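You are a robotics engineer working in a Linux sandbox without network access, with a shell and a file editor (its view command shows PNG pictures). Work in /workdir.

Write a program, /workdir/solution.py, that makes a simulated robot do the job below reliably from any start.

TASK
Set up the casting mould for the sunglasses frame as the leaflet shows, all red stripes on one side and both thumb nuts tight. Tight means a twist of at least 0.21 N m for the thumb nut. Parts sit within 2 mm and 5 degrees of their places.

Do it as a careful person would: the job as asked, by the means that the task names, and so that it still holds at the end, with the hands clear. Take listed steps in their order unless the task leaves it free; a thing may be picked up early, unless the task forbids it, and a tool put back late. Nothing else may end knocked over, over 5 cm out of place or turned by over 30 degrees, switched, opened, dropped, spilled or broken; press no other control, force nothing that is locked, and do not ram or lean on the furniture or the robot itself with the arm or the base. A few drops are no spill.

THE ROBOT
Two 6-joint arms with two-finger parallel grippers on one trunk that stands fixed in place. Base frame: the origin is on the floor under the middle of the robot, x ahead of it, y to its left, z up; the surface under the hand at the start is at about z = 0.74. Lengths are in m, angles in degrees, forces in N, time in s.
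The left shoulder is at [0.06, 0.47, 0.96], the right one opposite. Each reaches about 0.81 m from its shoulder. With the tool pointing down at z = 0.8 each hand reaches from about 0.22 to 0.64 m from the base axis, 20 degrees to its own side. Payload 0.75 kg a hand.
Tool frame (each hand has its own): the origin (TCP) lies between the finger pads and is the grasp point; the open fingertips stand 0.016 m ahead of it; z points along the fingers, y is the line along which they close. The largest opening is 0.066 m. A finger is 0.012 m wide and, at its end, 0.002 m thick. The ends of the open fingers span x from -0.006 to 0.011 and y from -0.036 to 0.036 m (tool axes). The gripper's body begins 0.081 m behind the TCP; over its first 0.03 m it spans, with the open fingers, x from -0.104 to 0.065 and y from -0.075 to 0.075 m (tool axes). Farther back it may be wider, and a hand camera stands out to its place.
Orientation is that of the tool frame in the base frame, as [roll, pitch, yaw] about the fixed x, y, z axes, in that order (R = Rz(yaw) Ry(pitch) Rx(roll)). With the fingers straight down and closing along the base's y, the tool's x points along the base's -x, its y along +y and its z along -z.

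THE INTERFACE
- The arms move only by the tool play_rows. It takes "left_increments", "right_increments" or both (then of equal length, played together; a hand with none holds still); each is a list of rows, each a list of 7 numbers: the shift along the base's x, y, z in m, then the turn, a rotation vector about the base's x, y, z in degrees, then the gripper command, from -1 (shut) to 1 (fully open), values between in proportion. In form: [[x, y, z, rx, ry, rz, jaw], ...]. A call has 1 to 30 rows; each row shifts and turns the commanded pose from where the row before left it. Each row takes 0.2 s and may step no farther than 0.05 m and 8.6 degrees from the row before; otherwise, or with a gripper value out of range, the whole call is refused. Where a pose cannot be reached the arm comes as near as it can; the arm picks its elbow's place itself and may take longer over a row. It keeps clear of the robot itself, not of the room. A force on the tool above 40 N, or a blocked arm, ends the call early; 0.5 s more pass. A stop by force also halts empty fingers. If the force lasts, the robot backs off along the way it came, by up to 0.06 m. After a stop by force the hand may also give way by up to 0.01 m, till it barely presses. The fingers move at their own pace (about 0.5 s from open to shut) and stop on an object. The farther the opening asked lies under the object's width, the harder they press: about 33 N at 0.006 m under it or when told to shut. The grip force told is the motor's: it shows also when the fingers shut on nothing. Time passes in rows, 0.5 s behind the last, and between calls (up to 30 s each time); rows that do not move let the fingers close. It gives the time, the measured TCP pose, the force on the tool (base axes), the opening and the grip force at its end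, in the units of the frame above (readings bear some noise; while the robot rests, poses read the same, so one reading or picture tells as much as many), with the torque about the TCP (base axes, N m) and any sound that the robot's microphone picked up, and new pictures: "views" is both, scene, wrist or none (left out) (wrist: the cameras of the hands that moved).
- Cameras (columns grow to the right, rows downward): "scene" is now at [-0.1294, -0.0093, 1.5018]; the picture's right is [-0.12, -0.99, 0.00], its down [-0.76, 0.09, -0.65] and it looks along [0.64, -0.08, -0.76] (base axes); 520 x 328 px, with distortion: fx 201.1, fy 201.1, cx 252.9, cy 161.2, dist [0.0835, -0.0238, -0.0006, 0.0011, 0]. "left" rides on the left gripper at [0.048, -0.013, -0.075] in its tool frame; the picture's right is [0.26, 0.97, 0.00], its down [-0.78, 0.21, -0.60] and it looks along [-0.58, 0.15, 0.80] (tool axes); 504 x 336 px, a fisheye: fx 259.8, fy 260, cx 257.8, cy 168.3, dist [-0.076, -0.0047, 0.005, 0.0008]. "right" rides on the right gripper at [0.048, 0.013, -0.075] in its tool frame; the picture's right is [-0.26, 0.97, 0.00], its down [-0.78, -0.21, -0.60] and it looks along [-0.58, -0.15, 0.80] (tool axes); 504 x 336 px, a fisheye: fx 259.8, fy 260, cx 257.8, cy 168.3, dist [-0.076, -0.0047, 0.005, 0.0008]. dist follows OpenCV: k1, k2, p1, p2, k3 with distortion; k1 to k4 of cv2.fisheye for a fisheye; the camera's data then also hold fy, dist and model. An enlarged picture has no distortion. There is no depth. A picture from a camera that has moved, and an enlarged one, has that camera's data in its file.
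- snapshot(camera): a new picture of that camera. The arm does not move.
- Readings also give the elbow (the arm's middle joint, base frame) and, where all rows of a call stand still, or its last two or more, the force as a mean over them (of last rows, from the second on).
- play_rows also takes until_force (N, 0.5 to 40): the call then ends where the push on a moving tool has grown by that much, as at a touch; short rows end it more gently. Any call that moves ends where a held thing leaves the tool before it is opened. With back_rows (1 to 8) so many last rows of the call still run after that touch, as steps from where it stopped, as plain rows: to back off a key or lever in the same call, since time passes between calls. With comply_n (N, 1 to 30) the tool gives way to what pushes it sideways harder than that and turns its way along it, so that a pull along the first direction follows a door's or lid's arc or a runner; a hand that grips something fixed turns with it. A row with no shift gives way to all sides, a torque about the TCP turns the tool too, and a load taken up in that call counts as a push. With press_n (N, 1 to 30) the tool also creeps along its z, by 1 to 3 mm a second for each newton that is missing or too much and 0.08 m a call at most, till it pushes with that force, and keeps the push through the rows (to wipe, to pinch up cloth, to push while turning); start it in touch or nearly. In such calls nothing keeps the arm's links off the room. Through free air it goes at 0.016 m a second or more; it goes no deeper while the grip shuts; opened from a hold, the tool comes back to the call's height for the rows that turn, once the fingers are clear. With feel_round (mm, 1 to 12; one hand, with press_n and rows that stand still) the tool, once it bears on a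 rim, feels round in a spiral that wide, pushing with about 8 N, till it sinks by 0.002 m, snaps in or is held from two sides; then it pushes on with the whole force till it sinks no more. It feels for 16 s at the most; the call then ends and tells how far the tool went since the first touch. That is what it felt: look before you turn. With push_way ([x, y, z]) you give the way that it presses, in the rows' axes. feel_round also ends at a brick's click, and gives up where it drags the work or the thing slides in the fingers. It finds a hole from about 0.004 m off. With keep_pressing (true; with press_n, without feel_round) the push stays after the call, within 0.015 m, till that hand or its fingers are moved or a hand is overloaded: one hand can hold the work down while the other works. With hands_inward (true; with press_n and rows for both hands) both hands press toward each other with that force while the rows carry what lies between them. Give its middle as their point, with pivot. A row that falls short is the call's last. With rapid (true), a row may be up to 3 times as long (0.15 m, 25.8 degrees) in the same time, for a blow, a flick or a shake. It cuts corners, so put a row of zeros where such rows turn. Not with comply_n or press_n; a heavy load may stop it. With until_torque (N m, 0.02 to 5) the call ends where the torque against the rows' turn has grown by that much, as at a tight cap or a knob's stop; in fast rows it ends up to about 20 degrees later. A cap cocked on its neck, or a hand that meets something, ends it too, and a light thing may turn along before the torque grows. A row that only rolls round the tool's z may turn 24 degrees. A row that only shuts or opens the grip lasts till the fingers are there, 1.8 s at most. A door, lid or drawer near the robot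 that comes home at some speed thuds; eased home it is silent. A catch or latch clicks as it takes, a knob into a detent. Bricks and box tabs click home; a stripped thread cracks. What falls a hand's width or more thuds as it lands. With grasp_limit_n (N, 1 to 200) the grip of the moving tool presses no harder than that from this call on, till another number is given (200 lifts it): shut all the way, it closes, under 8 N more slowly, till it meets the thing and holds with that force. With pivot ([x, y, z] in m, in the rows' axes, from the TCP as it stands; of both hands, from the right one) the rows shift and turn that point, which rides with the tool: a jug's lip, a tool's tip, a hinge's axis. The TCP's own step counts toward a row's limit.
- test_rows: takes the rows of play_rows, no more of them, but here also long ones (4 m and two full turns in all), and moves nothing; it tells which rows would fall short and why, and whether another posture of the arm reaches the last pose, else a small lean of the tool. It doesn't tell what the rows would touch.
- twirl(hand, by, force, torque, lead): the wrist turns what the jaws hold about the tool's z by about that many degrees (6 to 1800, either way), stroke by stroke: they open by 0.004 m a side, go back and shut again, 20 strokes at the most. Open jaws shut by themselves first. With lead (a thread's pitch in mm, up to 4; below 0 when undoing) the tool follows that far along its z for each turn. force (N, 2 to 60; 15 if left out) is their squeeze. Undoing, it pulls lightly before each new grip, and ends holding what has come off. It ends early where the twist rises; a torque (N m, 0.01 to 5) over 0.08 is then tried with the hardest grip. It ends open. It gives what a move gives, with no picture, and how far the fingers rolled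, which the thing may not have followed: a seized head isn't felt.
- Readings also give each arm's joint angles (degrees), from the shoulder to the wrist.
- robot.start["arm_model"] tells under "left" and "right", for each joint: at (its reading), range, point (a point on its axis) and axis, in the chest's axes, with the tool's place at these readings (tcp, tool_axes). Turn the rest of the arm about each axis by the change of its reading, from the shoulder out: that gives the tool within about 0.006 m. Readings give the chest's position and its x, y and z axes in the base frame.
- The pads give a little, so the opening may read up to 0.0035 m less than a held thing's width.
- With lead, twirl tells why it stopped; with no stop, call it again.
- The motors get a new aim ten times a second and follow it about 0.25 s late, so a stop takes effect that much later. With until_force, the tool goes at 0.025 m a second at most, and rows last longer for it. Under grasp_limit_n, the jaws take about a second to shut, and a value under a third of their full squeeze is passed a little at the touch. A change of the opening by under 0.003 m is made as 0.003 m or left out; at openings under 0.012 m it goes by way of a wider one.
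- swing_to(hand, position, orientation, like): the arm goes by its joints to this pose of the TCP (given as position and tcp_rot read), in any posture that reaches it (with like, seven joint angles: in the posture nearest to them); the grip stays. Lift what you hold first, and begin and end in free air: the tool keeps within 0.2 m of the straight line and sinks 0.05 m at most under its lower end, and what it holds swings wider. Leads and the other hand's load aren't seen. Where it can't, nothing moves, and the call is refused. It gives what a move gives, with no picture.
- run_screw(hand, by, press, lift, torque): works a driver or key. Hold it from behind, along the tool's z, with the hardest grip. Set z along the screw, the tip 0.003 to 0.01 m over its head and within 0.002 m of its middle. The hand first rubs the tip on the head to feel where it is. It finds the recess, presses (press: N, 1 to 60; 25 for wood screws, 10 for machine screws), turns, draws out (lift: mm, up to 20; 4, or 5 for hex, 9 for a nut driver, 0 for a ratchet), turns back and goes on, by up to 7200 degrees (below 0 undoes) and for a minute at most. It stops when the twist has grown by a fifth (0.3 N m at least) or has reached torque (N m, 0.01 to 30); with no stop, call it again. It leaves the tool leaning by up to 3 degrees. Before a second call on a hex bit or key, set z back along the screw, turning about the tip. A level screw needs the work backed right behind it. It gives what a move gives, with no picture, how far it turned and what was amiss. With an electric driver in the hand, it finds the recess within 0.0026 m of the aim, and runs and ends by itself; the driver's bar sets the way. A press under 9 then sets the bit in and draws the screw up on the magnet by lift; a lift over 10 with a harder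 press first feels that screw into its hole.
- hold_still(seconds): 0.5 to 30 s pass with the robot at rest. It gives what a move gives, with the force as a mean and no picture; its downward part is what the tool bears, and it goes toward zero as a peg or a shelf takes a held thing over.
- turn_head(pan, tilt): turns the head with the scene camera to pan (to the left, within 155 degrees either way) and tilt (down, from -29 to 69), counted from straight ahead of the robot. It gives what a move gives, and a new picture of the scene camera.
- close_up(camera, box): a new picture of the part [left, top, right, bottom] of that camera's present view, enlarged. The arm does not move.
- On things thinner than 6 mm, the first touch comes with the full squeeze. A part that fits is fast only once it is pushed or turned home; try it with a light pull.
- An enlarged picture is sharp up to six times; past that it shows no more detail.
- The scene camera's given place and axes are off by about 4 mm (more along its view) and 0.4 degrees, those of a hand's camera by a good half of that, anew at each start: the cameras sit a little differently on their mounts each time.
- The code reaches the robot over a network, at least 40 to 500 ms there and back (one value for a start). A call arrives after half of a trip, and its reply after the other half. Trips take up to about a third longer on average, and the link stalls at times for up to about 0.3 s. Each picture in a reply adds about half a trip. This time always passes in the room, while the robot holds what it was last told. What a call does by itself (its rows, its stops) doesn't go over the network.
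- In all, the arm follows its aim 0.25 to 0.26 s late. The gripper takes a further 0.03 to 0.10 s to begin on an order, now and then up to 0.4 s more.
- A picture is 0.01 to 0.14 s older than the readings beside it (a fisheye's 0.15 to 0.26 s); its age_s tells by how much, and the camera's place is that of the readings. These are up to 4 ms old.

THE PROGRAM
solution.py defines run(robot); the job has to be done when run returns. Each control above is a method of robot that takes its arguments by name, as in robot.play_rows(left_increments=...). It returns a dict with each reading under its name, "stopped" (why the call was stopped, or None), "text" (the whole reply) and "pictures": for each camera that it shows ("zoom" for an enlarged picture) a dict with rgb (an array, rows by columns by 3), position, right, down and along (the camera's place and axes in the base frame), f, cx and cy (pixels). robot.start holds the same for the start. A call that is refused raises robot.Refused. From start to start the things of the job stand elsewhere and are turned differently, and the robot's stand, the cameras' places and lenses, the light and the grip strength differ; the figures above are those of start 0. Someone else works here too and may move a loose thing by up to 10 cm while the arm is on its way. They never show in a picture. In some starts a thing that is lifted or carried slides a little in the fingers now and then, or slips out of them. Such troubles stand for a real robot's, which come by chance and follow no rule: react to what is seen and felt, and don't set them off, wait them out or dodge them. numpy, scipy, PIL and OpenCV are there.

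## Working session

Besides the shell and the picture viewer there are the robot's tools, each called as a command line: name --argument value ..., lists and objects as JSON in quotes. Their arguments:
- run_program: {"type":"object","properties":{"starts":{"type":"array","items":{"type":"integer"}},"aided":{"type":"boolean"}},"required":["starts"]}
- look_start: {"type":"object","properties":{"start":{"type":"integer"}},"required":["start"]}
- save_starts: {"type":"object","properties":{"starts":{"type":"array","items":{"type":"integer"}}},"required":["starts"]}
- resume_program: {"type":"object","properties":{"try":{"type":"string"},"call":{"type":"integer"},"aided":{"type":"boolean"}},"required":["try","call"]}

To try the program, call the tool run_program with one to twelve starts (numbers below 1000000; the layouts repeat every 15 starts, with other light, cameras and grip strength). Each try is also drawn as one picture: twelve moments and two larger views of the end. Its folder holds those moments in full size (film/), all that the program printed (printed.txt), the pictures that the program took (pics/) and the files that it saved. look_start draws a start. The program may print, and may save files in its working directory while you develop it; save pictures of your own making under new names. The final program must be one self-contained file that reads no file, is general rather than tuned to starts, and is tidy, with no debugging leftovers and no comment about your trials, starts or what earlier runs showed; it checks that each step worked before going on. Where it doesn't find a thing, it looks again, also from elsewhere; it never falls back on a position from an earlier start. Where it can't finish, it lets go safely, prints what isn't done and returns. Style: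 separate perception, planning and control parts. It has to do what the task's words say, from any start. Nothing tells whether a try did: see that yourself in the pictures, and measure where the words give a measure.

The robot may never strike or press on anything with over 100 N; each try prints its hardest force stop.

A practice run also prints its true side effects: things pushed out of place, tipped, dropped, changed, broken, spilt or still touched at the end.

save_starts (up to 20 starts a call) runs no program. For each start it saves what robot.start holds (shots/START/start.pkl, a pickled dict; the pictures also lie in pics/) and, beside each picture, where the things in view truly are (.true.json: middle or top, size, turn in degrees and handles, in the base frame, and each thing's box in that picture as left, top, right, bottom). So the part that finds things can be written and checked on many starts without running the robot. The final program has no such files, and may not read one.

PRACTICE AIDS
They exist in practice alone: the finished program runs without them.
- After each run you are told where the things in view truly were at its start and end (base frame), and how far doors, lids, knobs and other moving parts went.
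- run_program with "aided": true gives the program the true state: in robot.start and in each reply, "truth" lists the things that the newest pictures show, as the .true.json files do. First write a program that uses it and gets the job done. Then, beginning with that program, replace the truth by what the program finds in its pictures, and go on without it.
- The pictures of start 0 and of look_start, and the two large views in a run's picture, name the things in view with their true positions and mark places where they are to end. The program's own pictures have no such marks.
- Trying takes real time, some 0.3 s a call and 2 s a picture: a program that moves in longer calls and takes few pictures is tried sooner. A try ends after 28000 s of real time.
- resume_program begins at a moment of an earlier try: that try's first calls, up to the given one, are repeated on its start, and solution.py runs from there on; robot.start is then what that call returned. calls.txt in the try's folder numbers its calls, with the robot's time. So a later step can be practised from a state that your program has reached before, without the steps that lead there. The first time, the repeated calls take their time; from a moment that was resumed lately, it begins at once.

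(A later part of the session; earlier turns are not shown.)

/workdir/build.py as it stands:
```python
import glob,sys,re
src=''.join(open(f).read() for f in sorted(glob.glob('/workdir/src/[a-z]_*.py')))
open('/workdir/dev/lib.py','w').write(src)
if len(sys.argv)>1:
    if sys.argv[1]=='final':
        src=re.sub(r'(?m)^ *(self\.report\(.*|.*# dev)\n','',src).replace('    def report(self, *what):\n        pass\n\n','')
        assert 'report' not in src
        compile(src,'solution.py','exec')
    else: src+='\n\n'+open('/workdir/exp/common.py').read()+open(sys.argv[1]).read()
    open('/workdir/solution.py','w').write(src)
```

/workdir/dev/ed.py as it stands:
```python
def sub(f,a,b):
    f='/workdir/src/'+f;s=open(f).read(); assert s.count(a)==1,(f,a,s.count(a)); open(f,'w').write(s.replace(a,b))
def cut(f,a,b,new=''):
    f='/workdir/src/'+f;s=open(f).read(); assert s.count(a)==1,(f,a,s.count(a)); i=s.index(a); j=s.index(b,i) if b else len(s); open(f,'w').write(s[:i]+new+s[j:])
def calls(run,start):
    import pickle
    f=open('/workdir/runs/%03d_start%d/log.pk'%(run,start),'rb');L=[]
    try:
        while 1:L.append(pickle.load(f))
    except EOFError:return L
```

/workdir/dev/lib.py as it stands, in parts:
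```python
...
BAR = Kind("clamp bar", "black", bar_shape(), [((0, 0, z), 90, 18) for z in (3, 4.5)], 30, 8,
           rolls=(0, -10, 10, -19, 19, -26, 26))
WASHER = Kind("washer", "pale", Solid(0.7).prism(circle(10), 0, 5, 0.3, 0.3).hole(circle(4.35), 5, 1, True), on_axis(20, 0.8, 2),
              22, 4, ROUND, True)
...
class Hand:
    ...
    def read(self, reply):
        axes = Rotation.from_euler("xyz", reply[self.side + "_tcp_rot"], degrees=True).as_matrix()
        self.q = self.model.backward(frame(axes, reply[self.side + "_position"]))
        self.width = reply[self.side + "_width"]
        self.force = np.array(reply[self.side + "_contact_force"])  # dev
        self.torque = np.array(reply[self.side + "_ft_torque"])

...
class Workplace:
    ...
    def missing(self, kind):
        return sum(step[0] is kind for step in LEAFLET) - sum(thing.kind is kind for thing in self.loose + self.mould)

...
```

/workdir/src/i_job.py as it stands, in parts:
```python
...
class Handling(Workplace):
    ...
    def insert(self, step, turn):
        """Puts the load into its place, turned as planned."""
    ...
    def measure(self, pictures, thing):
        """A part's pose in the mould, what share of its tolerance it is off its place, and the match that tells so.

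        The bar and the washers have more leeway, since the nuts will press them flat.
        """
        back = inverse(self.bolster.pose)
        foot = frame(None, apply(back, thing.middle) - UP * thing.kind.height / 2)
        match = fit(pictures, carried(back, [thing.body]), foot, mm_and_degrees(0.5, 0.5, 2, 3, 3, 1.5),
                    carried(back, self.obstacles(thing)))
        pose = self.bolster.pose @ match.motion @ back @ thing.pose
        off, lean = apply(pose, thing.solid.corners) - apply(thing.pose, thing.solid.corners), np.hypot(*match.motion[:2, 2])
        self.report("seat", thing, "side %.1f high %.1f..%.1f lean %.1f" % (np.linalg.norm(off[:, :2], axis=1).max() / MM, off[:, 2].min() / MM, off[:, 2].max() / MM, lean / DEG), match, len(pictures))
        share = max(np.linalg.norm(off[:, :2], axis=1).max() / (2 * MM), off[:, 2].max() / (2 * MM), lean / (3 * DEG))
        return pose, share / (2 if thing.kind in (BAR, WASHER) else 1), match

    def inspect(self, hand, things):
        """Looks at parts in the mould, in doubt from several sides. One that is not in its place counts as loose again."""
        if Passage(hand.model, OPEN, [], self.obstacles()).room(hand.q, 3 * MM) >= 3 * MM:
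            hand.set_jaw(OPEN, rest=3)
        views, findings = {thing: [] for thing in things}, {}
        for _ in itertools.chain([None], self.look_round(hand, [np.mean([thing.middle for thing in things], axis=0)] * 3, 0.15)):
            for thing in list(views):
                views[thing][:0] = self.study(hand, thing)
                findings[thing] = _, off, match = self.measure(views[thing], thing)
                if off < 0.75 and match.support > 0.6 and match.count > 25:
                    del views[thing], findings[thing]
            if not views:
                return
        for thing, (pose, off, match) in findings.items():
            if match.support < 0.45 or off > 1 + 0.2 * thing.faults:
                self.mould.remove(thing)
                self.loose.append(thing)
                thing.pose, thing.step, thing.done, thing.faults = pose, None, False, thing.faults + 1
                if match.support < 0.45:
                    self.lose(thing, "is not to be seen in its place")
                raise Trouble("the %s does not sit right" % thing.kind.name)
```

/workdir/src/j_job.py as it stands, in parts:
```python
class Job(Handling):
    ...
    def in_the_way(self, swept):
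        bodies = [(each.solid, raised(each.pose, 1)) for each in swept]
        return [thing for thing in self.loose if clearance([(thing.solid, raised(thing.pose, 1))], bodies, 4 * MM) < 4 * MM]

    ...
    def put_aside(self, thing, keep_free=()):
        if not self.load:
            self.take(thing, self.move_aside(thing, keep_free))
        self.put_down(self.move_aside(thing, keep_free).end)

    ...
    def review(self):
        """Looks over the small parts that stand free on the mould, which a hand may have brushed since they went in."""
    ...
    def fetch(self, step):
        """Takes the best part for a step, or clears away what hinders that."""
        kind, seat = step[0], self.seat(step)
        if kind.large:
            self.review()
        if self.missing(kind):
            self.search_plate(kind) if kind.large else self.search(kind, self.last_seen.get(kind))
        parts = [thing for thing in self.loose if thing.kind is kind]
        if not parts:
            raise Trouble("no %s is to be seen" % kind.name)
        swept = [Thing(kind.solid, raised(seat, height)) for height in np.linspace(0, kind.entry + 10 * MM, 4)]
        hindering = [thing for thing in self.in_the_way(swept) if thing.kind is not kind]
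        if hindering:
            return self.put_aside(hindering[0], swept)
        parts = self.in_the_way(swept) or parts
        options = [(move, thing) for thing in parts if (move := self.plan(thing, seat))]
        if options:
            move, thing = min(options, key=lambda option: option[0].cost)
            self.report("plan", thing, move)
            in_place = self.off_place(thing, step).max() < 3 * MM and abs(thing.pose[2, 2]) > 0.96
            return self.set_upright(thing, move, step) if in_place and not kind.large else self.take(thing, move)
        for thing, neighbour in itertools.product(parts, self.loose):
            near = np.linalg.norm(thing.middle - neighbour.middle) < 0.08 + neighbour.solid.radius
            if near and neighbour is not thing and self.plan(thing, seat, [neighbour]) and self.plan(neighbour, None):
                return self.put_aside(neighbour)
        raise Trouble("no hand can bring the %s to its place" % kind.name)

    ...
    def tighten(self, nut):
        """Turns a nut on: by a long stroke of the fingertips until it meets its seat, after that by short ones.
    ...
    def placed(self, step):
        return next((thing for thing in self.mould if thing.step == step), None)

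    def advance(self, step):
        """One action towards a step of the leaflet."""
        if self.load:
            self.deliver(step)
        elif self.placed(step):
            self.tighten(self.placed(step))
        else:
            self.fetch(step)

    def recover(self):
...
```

```bash
cd /workdir && cat > /tmp/e1.py <<'EOF'
import sys;sys.path.insert(0,'/workdir/dev')
from ed import *
sub('i_job.py',"""        The bar and the washers have more leeway, since the nuts will press them flat.
""","""        Plates and washers have more leeway: the studs hold them in place, and the nuts will press them flat.
""")
sub('i_job.py',"share / (2 if thing.kind in (BAR, WASHER) else 1), match","share / (2 if thing.kind.large or thing.kind is WASHER else 1), match")
sub('i_job.py',"""            if match.support < 0.45 or off > 1 + 0.2 * thing.faults:
""","""            is_hidden = match.count <= 10
            if not is_hidden and (match.support < 0.45 or off > 1 + 0.2 * thing.faults):
""")
sub('j_job.py',"""        if kind.large:
            self.review()
        if self.missing(kind):
""","""        if self.missing(kind):
""")
sub('j_job.py',"""        hindering = [thing for thing in self.in_the_way(swept) if thing.kind is not kind]
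        if hindering:
            return self.put_aside(hindering[0], swept)
""","""        hindering = [thing for thing in self.in_the_way(swept) if thing.kind is not kind or kind.large]
        if hindering:
            return self.put_aside(hindering[0], swept)
        if kind.large:
            self.review()
""")
sub('j_job.py',"""        elif self.placed(step):
            self.tighten(self.placed(step))
        else:
            self.fetch(step)
""","""        elif not self.placed(step):
            self.fetch(step)
        elif not self.placed(step).done:
            self.tighten(self.placed(step))
""")
EOF
python3 /tmp/e1.py && python3 build.py && cat src/e_survey.py
```

```text
class TableMap:
    """The scene picture laid flat on the table, with its tints counted from the table's own."""

    CELL, CORNER, CELLS = 2.5 * MM, np.array([0.15, -0.8]), (360, 600)

    def __init__(self, picture):
        self.picture = picture
        self.places = self.CORNER + self.CELL * np.moveaxis(np.indices(self.CELLS), 0, -1)
        tints = self.tints_at(0, 0)
        middle = tints[(np.abs(self.places - [0.55, -0.05]) < [0.2, 0.42]).all(-1)]
        counts, *bins = np.histogram2d(middle[:, 0], middle[:, 1], 100, [(-0.6, 0.6)] * 2)
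        peak = np.unravel_index(ndimage.gaussian_filter(counts, 1.5).argmax(), counts.shape)
        self.tint = np.median(middle[np.hypot(middle[:, 0] - bins[0][peak[0]], middle[:, 1] - bins[1][peak[1]]) < 0.04], axis=0)
        regions, _ = ndimage.label(ndimage.binary_opening(likeness(tints - self.tint, "table") > 0.3, iterations=2))
        self.bare = regions == np.bincount(regions[regions > 0]).argmax()
        self.top = self.covered_by(self.places[self.bare])

    def covered_by(self, points):
        """The cells within the points' convex hull."""
        cells = np.round((points[:, 1::-1] - self.CORNER[::-1]) / self.CELL).astype(np.int32)
        return cv2.fillConvexPoly(np.zeros(self.CELLS, np.uint8), cv2.convexHull(cells), 1) > 0

    def tints_at(self, height, white):
        points = np.dstack([self.places, np.full(self.CELLS, TABLE + height)])
        return self.picture.sample(self.picture.tints, self.picture.pixels(points)) - np.float32(white)

    def rectangles(self, colour, height, size, count=1):
        """The poses on the table of the patches of this colour that are most like a rectangle of this size."""
        patch = likeness(self.tints_at(height, self.tint), colour) * self.top
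        cells = np.round(np.array(size) / self.CELL).astype(int) | 1
        found, merits = [], []
        for yaw in np.arange(-180, -90 if size[0] == size[1] else 0, 2):
            turn = cv2.getRotationMatrix2D((300, 180), -yaw, 1) + [[0, 0, 50], [0, 0, 170]]
            turned = cv2.warpAffine(patch, turn, (700, 700))
            inner, outer = (cv2.boxFilter(turned, -1, (cells[::-1] + grow).tolist(), normalize=False) for grow in (0, 8))
            merit = inner / cells.prod() - (outer - inner) / ((cells + 8).prod() - cells.prod())
            for _ in range(count):
                _, best, _, spot = cv2.minMaxLoc(merit)
                cv2.circle(merit, spot, int(cells.min()), 0, -1)
                found.append([*(self.CORNER + self.CELL * (cv2.invertAffineTransform(turn) @ [*spot, 1])[::-1]), yaw * DEG])
                merits.append(best)
        merits = np.where(np.array(merits) > 0.12, merits, -np.inf)
        places = distinct(np.array(found), merits, [min(size), min(size), np.inf], count)
        return [flat_frame(x, y, TABLE, yaw) for x, y, yaw in places]

    def uprights(self, bolster, things):
        """The wall at the table's right edge and the leaflet that stands behind the bolster."""
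        x, y = np.moveaxis(self.places - bolster[:2, 3], -1, 0)
        edge = self.places[self.top & (np.abs(x) < 0.1), 1].min()
        wall = Solid(20).prism(box(1400, 100, 0, 0, -50), 0, 700).finish()
        found = [Thing(wall, flat_frame(0.3, edge, TABLE, 0), colours=COLOURS)]
        covered = ~self.bare & (x > 0.06) & (x < 0.36) & (np.abs(y) < 0.45)
        for thing in things:
            covered &= ~self.covered_by(apply(thing.pose, 1.1 * thing.solid.corners))
        regions, count = ndimage.label(ndimage.binary_opening(covered, np.ones((21, 21))))
        if count:
            foot = self.places[regions == np.bincount(regions[regions > 0]).argmax()] / MM
            foot = foot[ConvexHull(foot).vertices]
            leaflet = Solid(20).loft([(foot, 0), (foot + [50, 0], 320)]).finish()
            found.append(Thing(leaflet, frame(None, UP * TABLE), colours=COLOURS))
        return found


def lay_flat(pictures, thing, others, white):
    """Refines a large thing's place, and tells its front from its back by its edges and its stripe."""
    options = []
    for turn in (0, np.pi)[:1 + (thing.solid.stripe is not None)]:
        pose = thing.pose @ frame(rot_z(turn))
        match = fit(pictures, [(thing.solid, pose)], pose, mm_and_degrees(5, 5, 0.3, 0.05, 0.05, 1.5), others)
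        pose, merit = match.motion @ pose, match.support
        if thing.solid.stripe is not None:
            stripe = apply(pose, thing.solid.stripe + np.outer(np.linspace(-20, 20, 9), [MM, 0, 0]))
            merit += np.clip(pictures[0].sample(pictures[0].tints, pictures[0].pixels(stripe))[:, 0].mean() - white[0], 0.2, 0.6)
        options.append((merit, flat_frame(*pose[:2, 3], thing.pose[2, 3], yaw_of(pose))))
    thing.pose = max(options, key=lambda option: option[0])[1]


class Volume:
    """How much each cell of the space over a patch of the table looks like a colour, in the enlarged pictures of it."""

    CELL, LAYERS = 1.25 * MM, 64

    def __init__(self, pictures, whites, low, high, colour, known):
        self.corner, self.shape = np.r_[low, TABLE], np.r_[((high - low) / self.CELL).astype(int), self.LAYERS]
        alike = [thing.body for thing in known if colour in thing.colours or thing.solid.radius < 0.05]
        total = np.zeros((self.LAYERS, *self.shape[:2], 2), np.uint8)
        for picture in pictures:
            free = picture.free_of(picture.blockers + alike) * (1 - 0.6 * picture.tints[..., 3])
            image = np.uint8(10 * np.dstack([free * likeness(picture.tints - whites[picture.camera], colour), free]) + 0.5)
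            lens = np.r_[np.c_[np.diag(picture.focal), picture.centre], [UP]] @ inverse(picture.pose)[:3]
            for k, layer in enumerate(total):
                plane = np.c_[[0, self.CELL, 0, 0], [self.CELL, 0, 0, 0], [*(self.corner + UP * k * self.CELL), 1]]
                cv2.add(layer, cv2.warpPerspective(image, lens @ plane, layer.shape[1::-1], flags=cv2.WARP_INVERSE_MAP), layer)
        self.belief = np.dstack([layer[..., 0] / (layer[..., 1] + np.float32(8)) for layer in total])
        self.floor = np.full(self.shape[:2], TABLE)
        for thing in [thing for thing in known if thing.solid.radius > 0.11]:
            corners = apply(thing.pose, thing.solid.pieces[0])
            outline = cv2.convexHull(np.round((corners - self.corner)[:, 1::-1] / self.CELL).astype(np.int32))
            under = cv2.fillConvexPoly(np.zeros(self.shape[:2], np.uint8), outline, 1) > 0
            self.floor[under] = np.maximum(self.floor[under], corners[:, 2].max())

    def cells(self, points):
        return tuple(np.moveaxis(((points - self.corner) / self.CELL + 0.5).astype(int).clip(0, self.shape - 1), -1, 0))

    def merit(self, kind, poses):
        """How well the part, at each pose, is filled with its colour and bounded by something else."""
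        inner, outer = (self.belief[self.cells(apply(poses, points))].mean(1) for points in kind.probes)
        return inner - 0.6 * outer

    def peaks(self, kind, count):
        """The places where a part of this kind may be."""
        sizes = np.ptp(kind.probes[0], axis=0)
        width = max(int(sizes[:2].min() * 0.7 / self.CELL), 3)
        layers = np.ascontiguousarray(self.belief[..., 2::2])
        peak = cv2.blur(layers, (width, width)) - 0.6 * cv2.blur(layers, (3 * width, 3 * width))
        heights = TABLE + self.CELL * np.arange(2, self.LAYERS, 2) - self.floor[..., None]
        peak *= (heights > 1 * MM) & (heights < kind.height + 10 * MM)
        cells = np.argwhere((peak == peak.max(2, keepdims=True)) & (peak > 0.06))
        places = self.corner + (cells * [1, 1, 2] + [0, 0, 2]) * self.CELL
        return distinct(places, peak[tuple(cells.T)], [max(kind.solid.radius, 10 * MM)] * 2 + [1], count)

    def settled(self, kind, poses, lifts):
        points = apply(poses, kind.solid.cloud[::len(kind.solid.cloud) // 70])
        floors = self.floor[self.cells(points)[:2]]
        return shifted(poses, UP * (lifts * (floors.min(1) > TABLE) - (points[..., 2] - floors).min(1))[:, None])

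    def guesses(self, kind, place, chance):
        """Poses near a place that suit the colours, their merits, and whether they stand (0), lie (1) or lean (2)."""
        seeds = [(rot_z(yaw) @ rest[:3, :3], lift, min(k, 1)) for k, rest in enumerate(kind.rests)
                 for lift in (0, -7 * MM, 7 * MM)[:1 + 2 * (k == 0)]
                 for yaw in np.arange(0, 360, 360 if kind.round and abs(rest[2, 2]) > 0.99 else 30) * DEG]
        seeds += [(axes, 0, 2) for axes in Rotation.random(60, chance).as_matrix()]
        axes, lifts, sorts = map(np.array, zip(*seeds))
        centres, tries = np.tile(place, (len(seeds), 1)), 24
        for step in (1, 0.7, 0.5, 0.35, 0.25, 0.15, 0.1):
            jolts = chance.normal(size=(len(seeds), tries, 6)) * step * (np.arange(tries) > 0)[:, None]
            jolts[..., 3:5] *= (sorts == 2)[:, None, None]
            poses = from_twist((jolts * np.repeat([0.3 * kind.solid.radius, 0.2], 3)).reshape(-1, 6))
            poses[:, :3, :3] = poses[:, :3, :3] @ np.repeat(axes, tries, 0)
            poses[:, :3, 3] += np.repeat(centres, tries, 0) - poses[:, :3, :3] @ kind.probes[0].mean(0)
            poses = self.settled(kind, poses, np.repeat(lifts, tries))
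            merits = self.merit(kind, poses).reshape(-1, tries)
            best = poses[merits.argmax(1) + tries * np.arange(len(seeds))]
            axes, centres = best[:, :3, :3], apply(best, kind.probes[0].mean(0)[None])[:, 0]
        return best, merits.max(1), sorts


def apart(kind, pose, others):
    """How far a part at one pose is from being at each of the others, by its farthest point."""
    ends = kind.solid.middle + kind.solid.radius * np.r_[np.eye(3), -np.eye(3)][2::3 if kind.round else 1]
    alike = kind.alike[::ROUND] if kind.round else kind.alike
    return np.linalg.norm(apply(others, ends)[:, None] - apply(pose @ alike, ends), axis=-1).max(-1).min(-1)


def levelled(kind, pose):
    """The pose, set right if it is nearly one in which the part rests."""
    ups = np.einsum("aij,rj->ari", (pose @ kind.alike)[:, :3, :3], kind.rests[:, 2, :3]).reshape(-1, 3)
    up, middle = ups[ups[:, 2].argmax()], frame(None, apply(pose, kind.solid.middle))
    return middle @ frame(rotation(np.cross(up, UP))) @ inverse(middle) @ pose if up[2] > np.cos(4 * DEG) else pose


def pick_out(kind, count, volume, pictures, known, chance):
    """Up to so many parts of one kind, those that the pictures show best."""

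    def judged(pose, spread):
        middle = apply(pose, kind.solid.middle)
        views = [picture for picture in pictures
                 if picture.inside(picture.pixels(middle)) and not picture.blocked(middle[None])[0]]
        near = [thing.body for thing in known if thing.solid.distance(apply(inverse(thing.pose), middle[None]), 0.04) < 0.04]
        match = align(views, [(kind.solid, pose)], frame(None, middle), mm_and_degrees(*spread), (14, 8, 4, 2), near)
        pose = match.motion @ pose
        askew = np.arccos((pose @ kind.alike)[:, 2, 2].max().clip(-1, 1))
        return (match.support * match.count / (match.count + 20) * (len(views) > 1) + 0.5 * volume.merit(kind, pose[None])[0]
                - 0.02 * min(askew / (20 * DEG), 1) - 0.03 * (askew > 100 * DEG)), pose

    guesses = [volume.guesses(kind, place, chance) for place in volume.peaks(kind, count + (7 if kind.colour == "pale" else 4))]
    least = 0.45 * min(sorted((merits.max() for _, merits, _ in guesses), reverse=True)[:count], default=0)
    options, found = [], []
    for poses, merits, sorts in guesses:
        merits[merits < max(least, merits.max() - 0.2)] = -np.inf
        for sort in [0] * 6 + [1] * 4 + [2] * (20 if kind.cap < kind.height else 5):
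            best = np.where(sorts == sort, merits, -np.inf)
            if np.isfinite(best.max()):
                options.append(judged(poses[best.argmax()], [2, 2, 1, 2, 2, 10] if sort < 2 else [2, 2, 2, 8, 8, 8]))
                merits[apart(kind, poses[best.argmax()], poses) < 3 * MM] = -np.inf
    middle = frame(None, kind.solid.middle)
    turns = [middle @ frame(np.diag(signs)) @ inverse(middle) for signs in ((1, 1, 1), (1, -1, -1), (-1, 1, -1), (-1, -1, 1))]
    while options and len(found) < count:
        pose = max(options, key=lambda option: option[0])[1]
        score, pose = max((judged(pose @ turn, [2, 2, 2, 5, 5, 5]) for turn in turns), key=lambda option: option[0])
        thing = Thing(kind.solid, levelled(kind, pose), kind)
        found.append((score, thing))
        options = [option for option in options
                   if np.linalg.norm(apply(option[1], kind.solid.middle) - thing.middle) > min(1.2 * kind.solid.radius, 0.02)]
    return [thing for score, thing in found if score > 0.66]


def table_tint(pictures, table):
    """The table's tint as one camera sees it."""
    places = table.places[ndimage.binary_erosion(table.bare, iterations=6)][::7]
    points, tints = np.c_[places, np.full(len(places), TABLE)], []
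    for picture in pictures:
        shown = points[picture.inside(picture.pixels(points))]
        tints.append(picture.sample(picture.tints, picture.pixels(shown[~picture.blocked(shown)])))
    return np.median(np.concatenate(tints), axis=0) * np.float32([1, 1, 1, 0])
```

```bash
cd /workdir && cat src/f_plan.py
```

```text
# ======================================================================================
# Planning
# ======================================================================================

def clearance(bodies, obstacles, limit):
    """The least distance between the bodies and the obstacles or the table, up to the limit."""
    if obstacles:
        middles = np.array([apply(pose, solid.middle) for solid, pose in obstacles])
        radii = np.array([solid.radius for solid, _ in obstacles])
    for solid, pose in bodies:
        corners = apply(pose, solid.corners)
        limit = min(limit, corners[:, 2].min() - TABLE)
        near = np.linalg.norm(middles - apply(pose, solid.middle), axis=1) - radii - solid.radius < limit if obstacles else ()
        for (other, place), close in zip(obstacles, near):
            if close and limit > 0:
                there = apply(inverse(place), corners)
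                apart = np.maximum(there.min(0) - other.boxes[:, 1], other.boxes[:, 0] - there.max(0)).max(1).min()
                if apart < limit:
                    limit = other.distance(there, limit)
                    limit = solid.distance(apply(inverse(pose) @ place, other.cloud), limit)
    return limit


def arm_bodies(model, q, width):
    points, _, tool = model.true_chain(q)
    along = unit(points[2] - points[3])
    across = unit(np.cross(UP, along))
    return hand_bodies(tool, width, PALM) + [(FOREARM, frame(np.c_[across, np.cross(along, across), along], points[3])),
                                             (UPPER_ARM, frame(rot_z(q[0]) @ rot_y(q[1]), model.shoulder))]


class Grip:
    """The tool's pose in a part's frame, the point that pinches, and the line along which the part is so wide.

    A grip that has been taken is never just as planned, and may come nearer the table by its slack.
    """

    def __init__(self, pose, point, line, width, cost=0.0, slack=0.0):
        self.pose, self.point, self.line, self.width, self.cost, self.slack = pose, point, line, width, cost, slack

    def squeezed(self, held, flat=True):
        """The part's pose in the tool's frame, once the fingers have centred it and, as a rule, laid it flat against them."""
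        place = apply(held, apply(self.pose, self.point))
        turn = rotation(np.cross(held[:3, :3] @ self.line, [0, 1, 0]) * flat)
        return frame(turn, place * [1, 0, 1]) @ frame(None, -place) @ held

    def opening(self, spare):
        return np.clip(self.width + 2 * spare, 12.5 * MM, OPEN)


@functools.cache
def grips_of(kind):
    """Each pinch, pitched all round the line along which the fingers close, with their middle or a corner.

    A pinch close to a part's underside would hold only its edge from that side, and is left out.
    """
    grips = []
    pitches = np.r_[-180:-60:10, -60:61:5, 70:180:10] * DEG
    swaps, offsets = (0, 1) if len(kind.turns) == 1 else (0,), (0,) if kind.large else (0, -2.5, 2.5)
    for (rank, (place, bearing, width)), pitch, roll, swapped, along in itertools.product(
            enumerate(kind.pinches), pitches, kind.rolls, swaps, offsets):
        square = rot_z(bearing * DEG - np.pi / 2 + np.pi * swapped)
        axes = square @ rot_x(roll * DEG) @ rot_y(np.pi + pitch)
        point = PINCH + [along * MM, 0, 0]
        if np.cos(pitch) > 0 or place[2] > 2.5:
            grips.append(Grip(frame(axes, np.array(place) * MM - axes @ point), point, square[:, 1], width * MM,
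                              0.08 * rank + 0.1 * abs(along) + 0.06 * abs(roll) + 0.2 * np.sin(pitch) ** 2))
    return grips


def strain(model, poses):
    """How awkward tool poses are for an arm; without end where it can't take them."""
    q = model.joints_for(poses)
    leeway = model.leeway(q)
    cost = (np.maximum(1 - leeway / (np.array([10, 10, 25, 40, 20, 25]) * DEG), 0) ** 2).sum(-1) + (q[..., 3] / 2) ** 2
    grazing = np.maximum(0.9 + poses[..., 2, :3] @ unit(PINCH - model.given_mount[:3, 3]), 0)
    cost += 0.6 * (1 + poses[..., 2, 2]) + 3 * poses[..., 2, 1] ** 2 + 2 * grazing ** 2
    for pose in model.shunned:
        near = np.linalg.norm(poses[..., :3, 3] - pose[:3, 3], axis=-1) < 0.09
        cost += 0.5 * near * np.exp((np.sum(poses[..., :3, :3] * pose[:3, :3], axis=(-2, -1)) - 3) / (25 * DEG) ** 2)
    return np.where(leeway.min(-1) > 0, cost, np.inf)


def way_in(tool):
    """The steepest way up between the fingers."""
    return unit(UP - tool[2, 1] * tool[:3, 1])


class Station:
    """Every way in which either hand can hold a part at one place, each with its cost. Room is checked on demand.

    The hand comes from `lift` above the place, and need not go lower than `slip` above it.
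    """

    def __init__(self, models, kind, grips, pose, obstacles, lift=40 * MM, slip=0.0, spare=3 * MM):
        self.models, self.grips, self.poses, self.obstacles = models, grips, pose @ kind.alike, obstacles
        self.lift, self.slip, self.spare, self.checked = lift, slip, spare, set()
        holds = np.array([grip.pose for grip in grips])
        upward = np.einsum("ai,gij->gaj", self.poses[:, 2], holds)
        upward[..., 3] += np.array([grip.slack for grip in grips])[:, None]
        usable = (upward[..., 2] < -0.45) & (np.abs(upward[..., 1]) < 0.55)
        usable[usable] = (upward[usable] @ np.c_[PALM.corners, np.ones(len(PALM.corners))].T).min(1) > TABLE + 2 * MM
        grip, turn = np.nonzero(usable)
        tools = self.poses[turn] @ holds[grip]
        self.costs = np.full((len(models), *usable.shape), np.inf, np.float32)
        for costs, model in zip(self.costs, models):
            costs[usable] = 0.7 * strain(model, tools) + 0.3 * strain(model, raised(tools, lift))

    def is_sound(self, arm, grip):
        """Whether the cheapest hold with this arm and grip is known to have room; if not, it is looked into."""
        index = arm, grip, self.costs[arm, grip].argmin()
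        if index in self.checked:
            return True
        model, tool, room = self.models[arm], self.poses[index[2]] @ self.grips[grip].pose, 3 * MM
        for height in (self.slip or self.grips[grip].slack, 0.2 * self.lift, 0.5 * self.lift, self.lift):
            if room > 0:
                q = model.joints_for(shifted(tool, height * way_in(tool)))
                room = clearance(arm_bodies(model, q, self.grips[grip].opening(self.spare)), self.obstacles, room)
        if room < 0.3 * MM:
            self.costs[index] = np.inf
        else:
            self.costs[index] += 0.8 * (1 - room / (3 * MM)) ** 2 + 1.5 * self.catches(tool, self.grips[grip])
        self.checked.add(index)
        return False

    def catches(self, tool, grip):
        """Whether the fingers, if they come a little low, would shut on what the part rests on."""
        shut, wide = (clearance(hand_bodies(raised(tool, self.slip - 1.5 * MM), width, None), self.obstacles, 1 * MM)
                      for width in (grip.width - 1.4 * MM, grip.opening(self.spare)))
        return shut < 0 < wide

    def pose_for(self, arm, grip):
        return self.poses[self.costs[arm, grip].argmin()]


class InHand(Station):
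    """A part that one hand already holds, by the first of the grips."""

    def __init__(self, arm, grips):
        self.poses, self.costs = np.eye(4)[None], np.full((2, len(grips), 1), np.inf, np.float32)
        self.costs[arm, 0] = 0

    def is_sound(self, arm, grip):
        return True


class Move:
    """A part's way from one place to the next in one grip."""

    def __init__(self, side, grip, start, end, final, cost):
        self.side, self.grip, self.start, self.end, self.final, self.cost = side, grip, start, end, final, cost


def cheapest_path(costs):
    """The cheapest way from the first stop to the second, with its cost."""
    total, before = dijkstra(np.where(np.isfinite(costs), costs, 0), indices=0, return_predecessors=True)
    path = [1]
    while np.isfinite(total[1]) and path[0] != 0:
        path.insert(0, before[path[0]])
    return path, total[1]


def first_move(stations, grips):
    """The first move on the cheapest way from the first station to the second, by way of the others."""
    extra = np.tile([grip.cost + 0.6 for grip in grips], 2).astype(np.float32)
    holds = np.array([station.costs.min(2).ravel() for station in stations])
    legs = np.array([(holds + (hold + extra)).min(1) for hold in holds])
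    while True:
        path, cost = cheapest_path(legs)
        if not np.isfinite(cost):
            return None
        choices = [divmod((holds[a] + holds[b] + extra).argmin(), len(grips)) for a, b in zip(path, path[1:])]
        doubtful = next((stop for leg, choice in enumerate(choices) for stop in path[leg:leg + 2]
                         if not stations[stop].is_sound(*choice)), None)
        if doubtful is None:
            arm, grip = choices[0]
            return Move(SIDES[arm], grips[grip], *(stations[stop].pose_for(arm, grip) for stop in path[:2]), len(path) == 2, cost)
        holds[doubtful] = stations[doubtful].costs.min(2).ravel()
        legs[doubtful] = legs[:, doubtful] = (holds + (holds[doubtful] + extra)).min(1)


def open_spots(models, table, things, radius):
    """Places on the table with room to set a part down and take it anew, for both hands and for each."""
    taken = np.zeros(table.CELLS, bool)
    for thing in things:
        taken |= table.covered_by(apply(thing.pose, thing.solid.corners))
    room, rim = (ndimage.distance_transform_edt(free) * table.CELL for free in (~taken, table.top))
    room = np.minimum(room, rim + 25 * MM) * (rim > radius + 25 * MM)
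    merit = np.interp(room - radius, [0, 0.012, 0.05], [-1, 0.012, 0.05]) - 0.3 * np.maximum(0.33 - table.places[..., 0], 0)
    spots = []
    for near, arms in (((0.33, -0.02), [0, 1]), ((0.35, -0.14), [0]), ((0.38, -0.42), [0]), ((0.35, 0.1), [1])):
        reach = np.max([np.linalg.norm(table.places - models[arm].shoulder[:2], axis=-1) for arm in arms], axis=0)
        cost = 0.2 * np.linalg.norm((table.places - near) * [0.5, 1], axis=-1) + 0.5 * np.maximum(reach - 0.56, 0)
        spots.append(table.places.reshape(-1, 2)[(merit - cost).argmax()])
    return spots


def plan_move(models, thing, grips, start, seat, obstacles, spots):
    """The next move on a part's way to its seat, or without a seat to an open spot."""
    kind = thing.kind

    def stop_at(spot, rest, yaw):
        station = Station(models, kind, grips, flat_frame(*spot, TABLE, yaw) @ rest, obstacles)
        station.costs += 0.15 + 0.6 * (seat is None and rest[2, 2] < 0.99)
        return station

    def stops():
        if kind.large:
            return [Station(models, kind, grips, thing.pose if thing.home is None else thing.home, obstacles)]
        return [stop_at(spot, rest, yaw) for spot in spots() for rest in kind.rests
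                for yaw in np.arange(0, 360, 360 if kind.round and abs(rest[2, 2]) > 0.99 else 20) * DEG]

    if seat is None:
        moves = [first_move([start, stop], grips) for stop in stops()]
        return min(filter(None, moves), key=lambda move: move.cost, default=None)
    ends = [start, Station(models, kind, grips, seat, obstacles, kind.entry + 20 * MM, kind.slip, 2.5 * MM)]
    move = first_move(ends, grips)
    return move if move and move.cost < 3 else first_move(ends + stops(), grips)


def turning_stroke(models, nut, obstacles):
    """The arm, and the poses of the tool in the nut's frame, for a clockwise turn of up to 320 degrees."""
    step, options = 7.5 * DEG, []
    upright = -np.arctan2(PINCH[0], PINCH[2] + ArmModel.HAND)
    for model, lean in itertools.product(models, upright + np.array([0, 10, -10, 17, -17, 25, -25, 33, -33]) * DEG):
        axes = [rot_z(-step * k) @ rot_y(np.pi + lean) for k in range(96)]
        holds = np.array([frame(each, UP * (1.5 + 5 * abs(np.sin(lean))) * MM - each @ PINCH) for each in axes])
        q = model.joints_for(nut @ holds)
        free = (model.leeway(q) > np.array([3, 2, 9, 60, 12, 5]) * DEG).all(1) & (np.abs(q - np.roll(q, 1, 0)).max(1) < 4 * step)
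        for k in np.flatnonzero(free[:48]):
            free[k::48] = clearance(arm_bodies(model, q[k], 40 * MM), obstacles, 0.5 * MM) >= 0.5 * MM
        for run in ndimage.find_objects(ndimage.label(free)[0]):
            options.append((len(holds[run][:44]) * (1 - abs(lean) / (50 * DEG)), model.side, holds[run][:44]))
    merit, *stroke = max(options, key=lambda option: option[0], default=[0])
    if merit < 5:
        raise Trouble("no hand can turn the thumb nut")
    return stroke


class Passage:
    """Finds free ways for an arm and for what it carries."""

    ROOM = 18 * MM

    def __init__(self, model, width, carried, obstacles):
        self.model, self.width, self.carried, self.obstacles = model, width, carried, obstacles

    def room(self, q, limit=ROOM):
        bodies = [(solid, self.model.true_pose(q) @ held) for solid, held in self.carried]
        return clearance(arm_bodies(self.model, q, self.width) + bodies, self.obstacles, limit)

    def rise(self, pose):
        """How far the tool has to rise from here to be in the open."""
        best, most = 0.0, -np.inf
        for height in np.arange(0, 0.111, 0.01):
            q = self.model.joints_for(raised(pose, height))
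            room = self.room(q)
            if self.model.leeway(q)[2] > -8 * DEG and room > most + 1 * MM:
                best, most = height, room
            if most >= self.ROOM - 1 * MM:
                break
        return best

    def route(self, start, goal, wanted=ROOM):
        """Joint angles to pass through, with the wanted room where that can be had."""
        ends = [(self.model.forward(q)[:3, 3], 0.8 * self.room(q)) for q in (start, goal)]

        def is_free(q):
            place = self.model.forward(q)[:3, 3]
            needed = min(wanted, *(room + 8 * wanted * np.linalg.norm(place - end) for end, room in ends))
            return needed <= 0 or self.room(q, needed) >= needed

        backs = np.array([(-3, 1, 2), (-7, 3, 4), (-13, 6, 7), (-20, 12, 8), (-30, 22, 8), (-40, 40, 0)]) * DEG
        stops = np.array([start, goal] + [q + [0, shoulder, elbow, 0, wrist, 0] for shoulder, elbow, wrist in backs
                                          for q in (start, goal, (start + goal) / 2)])
        stops[2:] = np.clip(stops[2:], self.model.LOW, self.model.HIGH)
        lengths = np.abs(stops[:, None] - stops) @ [0.7, 0.7, 0.4, 0.25, 0.25, 0.15]
        costs, known = lengths + 0.05, set()
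        while True:
            path, cost = cheapest_path(costs)
            if not np.isfinite(cost):
                if wanted > 5 * MM:
                    return self.route(start, goal, wanted / 2)
                raise Trouble("there is no free way for the %s arm" % self.model.side)
            leg = next((leg for leg in zip(path, path[1:]) if leg not in known), None)
            if leg is None:
                return stops[path[1:]]
            known.add(leg)
            if not all(map(is_free, np.linspace(*stops[list(leg[::-1])], int(lengths[leg] / 0.02) + 3))):
                costs[leg] = np.inf


def viewpoint(model, target, distance, obstacles, chance):
    """A random safe pose of the tool from which its camera has the target in clear view."""
    heading = np.arctan2(*(target - model.shoulder)[1::-1])
    ray = np.array([-0.36, 0.1 if model.side == "left" else -0.1, 0.93])
    for more in np.linspace(0, 0.1, 500):
        turn, lean, spin = chance.uniform([-50, -20, -100], [50, 40, 100]) * DEG
        axes = tool_axes(heading + turn, lean, spin)
        pose = frame(axes, target - axes @ (model.mount[:3, 3] + ray * (distance + more)))
        q = model.joints_for(pose)
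        bodies = arm_bodies(model, q, OPEN)
        if (model.leeway(q).min() > 6 * DEG and abs(q[3]) < 100 * DEG and clearance(bodies, obstacles, 0.04) >= 0.04
                and clearance(bodies, [], 0.1) >= 0.1):
            return pose
    return None
```

```bash
cd /workdir && grep -l "left the tool" runs/*/notes.txt | while read f; do echo "== $f"; grep -n "STOPPED.*left the tool" $f | cut -c1-140; done; grep -c "slipped out" runs/*/notes.txt | grep -v ":0"; ls runs | tail -50 | tr '\n' ' '
```

```text
== runs/019_start3/notes.txt
24:[123|269|258|70] STOPPED play_rows stopped in row 4 (left hand): the held thing left the tool; the commanded pose is now the measured one
== runs/025_start0/notes.txt
238:[332|611|687|78] STOPPED play_rows stopped in row 7 (right hand): the held thing left the tool; the commanded pose is now the measured o
793:[869|1638|2259|138] STOPPED play_rows stopped in row 18 (left hand): the held thing left the tool; the commanded pose is now the measure
900:[995|1942|2949|156] STOPPED play_rows stopped in row 14 (right hand): the held thing left the tool; the commanded pose is now the measur
== runs/025_start4/notes.txt
90:[185|406|439|69] STOPPED play_rows stopped in row 6 (left hand): the held thing left the tool; the commanded pose is now the measured one
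443:[563|1340|1991|102] STOPPED play_rows stopped in row 15 (left hand): the held thing left the tool; the commanded pose is now the measure
561:[702|1720|2828|117] STOPPED play_rows stopped in row 16 (right hand): the held thing left the tool; the commanded pose is now the measur
== runs/025_start7/notes.txt
363:[469|974|1557|90] STOPPED play_rows stopped in row 13 (left hand): the held thing left the tool; the commanded pose is now the measured 
491:[620|1315|2192|107] STOPPED play_rows stopped in row 20 (right hand): the held thing left the tool; the commanded pose is now the measur
== runs/029_start14/notes.txt
597:[666|1427|1440|106] STOPPED play_rows stopped in row 6 (right hand): the held thing left the tool; the commanded pose is now the measure
== runs/030_start9/notes.txt
794:[837|2047|2388|169] STOPPED play_rows stopped in row 3 (right hand): the held thing left the tool; the commanded pose is now the measure
806:[997|2528|2666|185] STOPPED play_rows stopped in row 4 (right hand): the held thing left the tool; the commanded pose is now the measure
== runs/031_start0/notes.txt
1100:[1236|2237|3500|210] STOPPED play_rows stopped in row 14 (left hand): the held thing left the tool; the commanded pose is now the measu
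== runs/031_start12/notes.txt
1254:[1478|2974|4947|228] STOPPED play_rows stopped in row 2 (left hand): the held thing left the tool; the commanded pose is now the measur
1310:[1573|3123|5305|241] STOPPED play_rows stopped in row 2 (left hand): the held thing left the tool; the commanded pose is now the measur
1497:[1809|3653|6461|261] STOPPED play_rows stopped in row 1 (right hand): the held thing left the tool; the commanded pose is now the measu
1532:[1899|3781|6817|267] STOPPED play_rows stopped in row 12 (right hand): the held thing left the tool; the commanded pose is now the meas
1549:[1934|3826|6925|270] STOPPED play_rows stopped in row 1 (right hand): the held thing left the tool; the commanded pose is now the measu
1595:[2044|3991|7560|280] STOPPED play_rows stopped in row 4 (right hand): the held thing left the tool; the commanded pose is now the measu
1615:[2084|4044|7690|283] STOPPED play_rows stopped in row 1 (right hand): the held thing left the tool; the commanded pose is now the measu
1642:[2158|4141|8242|289] STOPPED play_rows stopped in row 2 (right hand): the held thing left the tool; the commanded pose is now the measu
1662:[2198|4193|8377|292] STOPPED play_rows stopped in row 2 (right hand): the held thing left the tool; the commanded pose is now the measu
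1687:[2266|4284|8710|297] STOPPED play_rows stopped in row 2 (right hand): the held thing left the tool; the commanded pose is now the measu
1708:[2309|4339|8959|301] STOPPED play_rows stopped in row 2 (right hand): the held thing left the tool; the commanded pose is now the measu
1753:[2418|4505|9537|310] STOPPED play_rows stopped in row 14 (right hand): the held thing left the tool; the commanded pose is now the meas
== runs/031_start4/notes.txt
175:[271|614|729|105] STOPPED play_rows stopped in row 11 (right hand): the held thing left the tool; the commanded pose is now the measured
944:[1085|2347|3493|187] STOPPED play_rows stopped in row 2 (left hand): the held thing left the tool; the commanded pose is now the measure
1258:[1534|3245|5700|266] STOPPED play_rows stopped in row 12 (right hand): the held thing left the tool; the commanded pose is now the meas
1303:[1644|3427|6092|274] STOPPED play_rows stopped in row 14 (right hand): the held thing left the tool; the commanded pose is now the meas
1320:[1683|3476|6340|277] STOPPED play_rows stopped in row 2 (right hand): the held thing left the tool; the commanded pose is now the measu
1338:[1721|3528|6565|280] STOPPED play_rows stopped in row 2 (right hand): the held thing left the tool; the commanded pose is now the measu
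1375:[1814|3673|6892|287] STOPPED play_rows stopped in row 1 (right hand): the held thing left the tool; the commanded pose is now the measu
1392:[1853|3725|7028|290] STOPPED play_rows stopped in row 2 (right hand): the held thing left the tool; the commanded pose is now the measu
1433:[1959|3898|7463|299] STOPPED play_rows stopped in row 6 (right hand): the held thing left the tool; the commanded pose is now the measu
1461:[2013|3969|7638|306] STOPPED play_rows stopped in row 1 (right hand): the held thing left the tool; the commanded pose is now the measu
1485:[2082|4072|8068|311] STOPPED play_rows stopped in row 1 (right hand): the held thing left the tool; the commanded pose is now the measu
== runs/031_start5/notes.txt
1053:[1247|2506|4029|195] STOPPED play_rows stopped in row 2 (left hand): the held thing left the tool; the commanded pose is now the measur
1365:[1625|3310|5868|255] STOPPED play_rows stopped in row 12 (right hand): the held thing left the tool; the commanded pose is now the meas
1382:[1667|3360|6130|258] STOPPED play_rows stopped in row 1 (right hand): the held thing left the tool; the commanded pose is now the measu
1407:[1735|3454|6470|264] STOPPED play_rows stopped in row 1 (right hand): the held thing left the tool; the commanded pose is now the measu
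1424:[1776|3504|6715|268] STOPPED play_rows stopped in row 1 (right hand): the held thing left the tool; the commanded pose is now the measu
== runs/031_start7/notes.txt
905:[1066|2054|3268|179] STOPPED play_rows stopped in row 6 (left hand): the held thing left the tool; the commanded pose is now the measure
957:[1206|2217|3624|187] STOPPED play_rows stopped in row 12 (left hand): the held thing left the tool; the commanded pose is now the measur
1252:[1738|3091|5886|227] STOPPED play_rows stopped in row 12 (right hand): the held thing left the tool; the commanded pose is now the meas
1285:[1825|3206|6158|233] STOPPED play_rows stopped in row 12 (right hand): the held thing left the tool; the commanded pose is now the meas
1313:[1896|3293|6557|240] STOPPED play_rows stopped in row 1 (right hand): the held thing left the tool; the commanded pose is now the measu
1355:[1977|3396|7033|246] STOPPED play_rows stopped in row 2 (right hand): the held thing left the tool; the commanded pose is now the measu
== runs/031_start9/notes.txt
1086:[1291|2821|4959|218] STOPPED play_rows stopped in row 4 (left hand): the held thing left the tool; the commanded pose is now the measur
1176:[1477|3135|5965|239] STOPPED play_rows stopped in row 12 (left hand): the held thing left the tool; the commanded pose is now the measu
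1342:[1650|3645|6954|266] STOPPED play_rows stopped in row 2 (right hand): the held thing left the tool; the commanded pose is now the measu
1423:[1773|3883|7571|281] STOPPED play_rows stopped in row 2 (right hand): the held thing left the tool; the commanded pose is now the measu
1450:[1843|4001|8205|288] STOPPED play_rows stopped in row 2 (right hand): the held thing left the tool; the commanded pose is now the measu
1479:[1917|4121|8637|293] STOPPED play_rows stopped in row 1 (right hand): the held thing left the tool; the commanded pose is now the measu
1513:[2007|4275|9021|301] STOPPED play_rows stopped in row 1 (right hand): the held thing left the tool; the commanded pose is now the measu
1537:[2075|4387|9519|306] STOPPED play_rows stopped in row 2 (right hand): the held thing left the tool; the commanded pose is now the measu
1553:[2115|4446|9851|310] STOPPED play_rows stopped in row 1 (right hand): the held thing left the tool; the commanded pose is now the measu
== runs/034_start109/notes.txt
189:[286|692|695|114] STOPPED play_rows stopped in row 12 (right hand): the held thing left the tool; the commanded pose is now the measured
541:[649|1515|1460|158] STOPPED play_rows stopped in row 6 (left hand): the held thing left the tool; the commanded pose is now the measured
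== runs/034_start114/notes.txt
614:[696|1329|1398|143] STOPPED play_rows stopped in row 16 (left hand): the held thing left the tool; the commanded pose is now the measure
019_start2 019_start3 020_start3 021_start3 022_start3 023_start3 024_start12 024_start3 025_start0 025_start11 025_start3 025_start4 025_start7 026_start7 027_start7 028_start7 029_start1 029_start11 029_start12 029_start14 029_start3 029_start6 029_start8 030_start10 030_start13 030_start16 030_start18 030_start2 030_start27 030_start5 030_start9 031_start0 031_start12 031_start4 031_start5 031_start7 031_start9 032_start21 032_start23 032_start26 032_start29 032_start33 032_start46 033_start29 034_start105 034_start107 034_start109 034_start110 034_start112 034_start114 
```

```bash
cd /workdir/dev && cat > drops.py <<'EOF'
import sys,re,numpy as np
sys.path.insert(0,'/workdir/dev')
from ed import calls
np.set_printoptions(precision=3,suppress=True,linewidth=200)
for run,start,ns in [(19,3,[123]),(25,0,[332,869,995]),(25,4,[185,563,702]),(25,7,[469,620]),(29,14,[666]),(30,9,[837,997]),(31,4,[271]),(34,109,[286,649]),(34,114,[696])]:
    try: L=calls(run,start)
    except Exception as e: print(run,start,e); continue
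    notes=open('/workdir/runs/%03d_start%d/notes.txt'%(run,start)).read().splitlines()
    for n in ns:
        c=L[n];r=c['r'];side='left' if 'left hand' in r['stopped'] else 'right'
        k=n-1
        while 'left_position' not in L[k]['r']:k-=1
        rows=np.array(c['kw'][side+'_increments']) if 'kw' in c else None
        what=[l for l in notes if re.match(r'\[(\d+)',l) and int(re.match(r'\[(\d+)',l)[1])<=n and ('carry' in l or 'step' in l)][-1]
        print(run,start,n,what.split(']')[1].strip(),'|',r['stopped'][:18],'of',None if rows is None else len(rows),np.array(L[k]['r'][side+'_position']),'->',np.array(r[side+'_position']),'end',None if rows is None else np.array(L[k]['r'][side+'_position'])+rows[:,:3].sum(0), re.findall('heard: \w+',r['text']))
    del L
EOF
python3 - <<'EOF'
import sys
sys.path.insert(0,'/workdir/dev')
from ed import calls
L=calls(34,114);print(L[696].keys())
EOF
python3 drops.py
```

```text
dict_keys(['name', 'tag', 'kw', 'r', 'wall'])/workdir/dev/drops.py:15: SyntaxWarning: invalid escape sequence '\w'
  print(run,start,n,what.split(']')[1].strip(),'|',r['stopped'][:18],'of',None if rows is None else len(rows),np.array(L[k]['r'][side+'_position']),'->',np.array(r[side+'_position']),'end',None if rows is None else np.array(L[k]['r'][side+'_position'])+rows[:,:3].sum(0), re.findall('heard: \w+',r['text']))
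Traceback (most recent call last):
  File "/workdir/dev/drops.py", line 14, in <module>
    what=[l for l in notes if re.match(r'\[(\d+)',l) and int(re.match(r'\[(\d+)',l)[1])<=n and ('carry' in l or 'step' in l)][-1]
         ~~~~~~~~~~~~~~~~~~~~~~~~~~~~~~~~~~~~~~~~~~~~~~~~~~~~~~~~~~~~~~~~~~~~~~~~~~~~~~~~~~~~~~~~~~~~~~~~~~~~~~~~~~~~~~~~~~~~^^^^
IndexError: list index out of range
```

```bash
cd /workdir/dev && sed -i "s/what=\[l for/what=(['] ?']+[l for/; s/in l or 'step' in l)\]\[-1\]/in l or 'step' in l)])[-1]/; s/'heard: /r'heard: /" drops.py && python3 drops.py
```

```text
19 3 123 ? | stopped in row 4 ( of 15 [0.549 0.057 0.772] -> [0.549 0.049 0.784] end [0.538 0.058 0.771] []
25 0 332 carry  4 yellow lens core | stopped in row 7 ( of 10 [ 0.406 -0.255  0.811] -> [ 0.373 -0.115  0.907] end [ 0.392 -0.088  0.814] []
25 0 869 step  14 thumb nut | stopped in row 18  of 30 [0.404 0.053 0.826] -> [0.41  0.047 0.832] end [0.403 0.046 0.827] []
25 0 995 step  15 thumb nut | stopped in row 14  of 30 [ 0.375 -0.148  0.816] -> [ 0.376 -0.137  0.816] end [ 0.382 -0.15   0.816] []
25 4 185 carry  10 cover plate | stopped in row 6 ( of 12 [0.476 0.256 0.806] -> [0.426 0.122 0.869] end [ 0.328 -0.033  0.835] []
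25 4 563 step  14 thumb nut | stopped in row 15  of 30 [0.395 0.059 0.815] -> [0.402 0.055 0.814] end [0.394 0.054 0.815] []
25 4 702 step  15 thumb nut | stopped in row 16  of 30 [ 0.373 -0.143  0.816] -> [ 0.376 -0.131  0.817] end [ 0.38  -0.144  0.817] []
25 7 469 step  14 thumb nut | stopped in row 13  of 13 [0.391 0.062 0.814] -> [0.387 0.064 0.818] end [0.389 0.068 0.814] []
25 7 620 step  15 thumb nut | stopped in row 20  of 30 [ 0.381 -0.144  0.818] -> [ 0.388 -0.135  0.817] end [ 0.388 -0.146  0.817] []
29 14 666 carry  12 washer | stopped in row 6 ( of 20 [ 0.477 -0.289  0.796] -> [ 0.476 -0.206  0.811] end [0.391 0.043 0.827] []
30 9 837 carry  12 washer | stopped in row 3 ( of 4 [0.398 0.046 0.824] -> [0.398 0.046 0.825] end [0.397 0.046 0.818] []
30 9 997 carry  12 washer | stopped in row 4 ( of 17 [ 0.528 -0.236  0.776] -> [ 0.531 -0.237  0.782] end [ 0.536 -0.234  0.835] []
31 4 271 carry  3 blue lens core | stopped in row 11  of 17 [ 0.332 -0.388  0.782] -> [ 0.332 -0.389  0.806] end [ 0.338 -0.387  0.827] []
34 109 286 carry  3 blue lens core | stopped in row 12  of 18 [ 0.328 -0.388  0.815] -> [ 0.407 -0.184  0.888] end [ 0.391 -0.014  0.828] ['heard: thud']
34 109 649 carry  10 cover plate | stopped in row 6 ( of 12 [0.476 0.257 0.803] -> [0.422 0.117 0.868] end [ 0.327 -0.033  0.832] []
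34 114 696 carry  11 clamp bar | stopped in row 16  of 17 [0.591 0.31  0.775] -> [0.593 0.311 0.809] end [0.598 0.309 0.833] []
```

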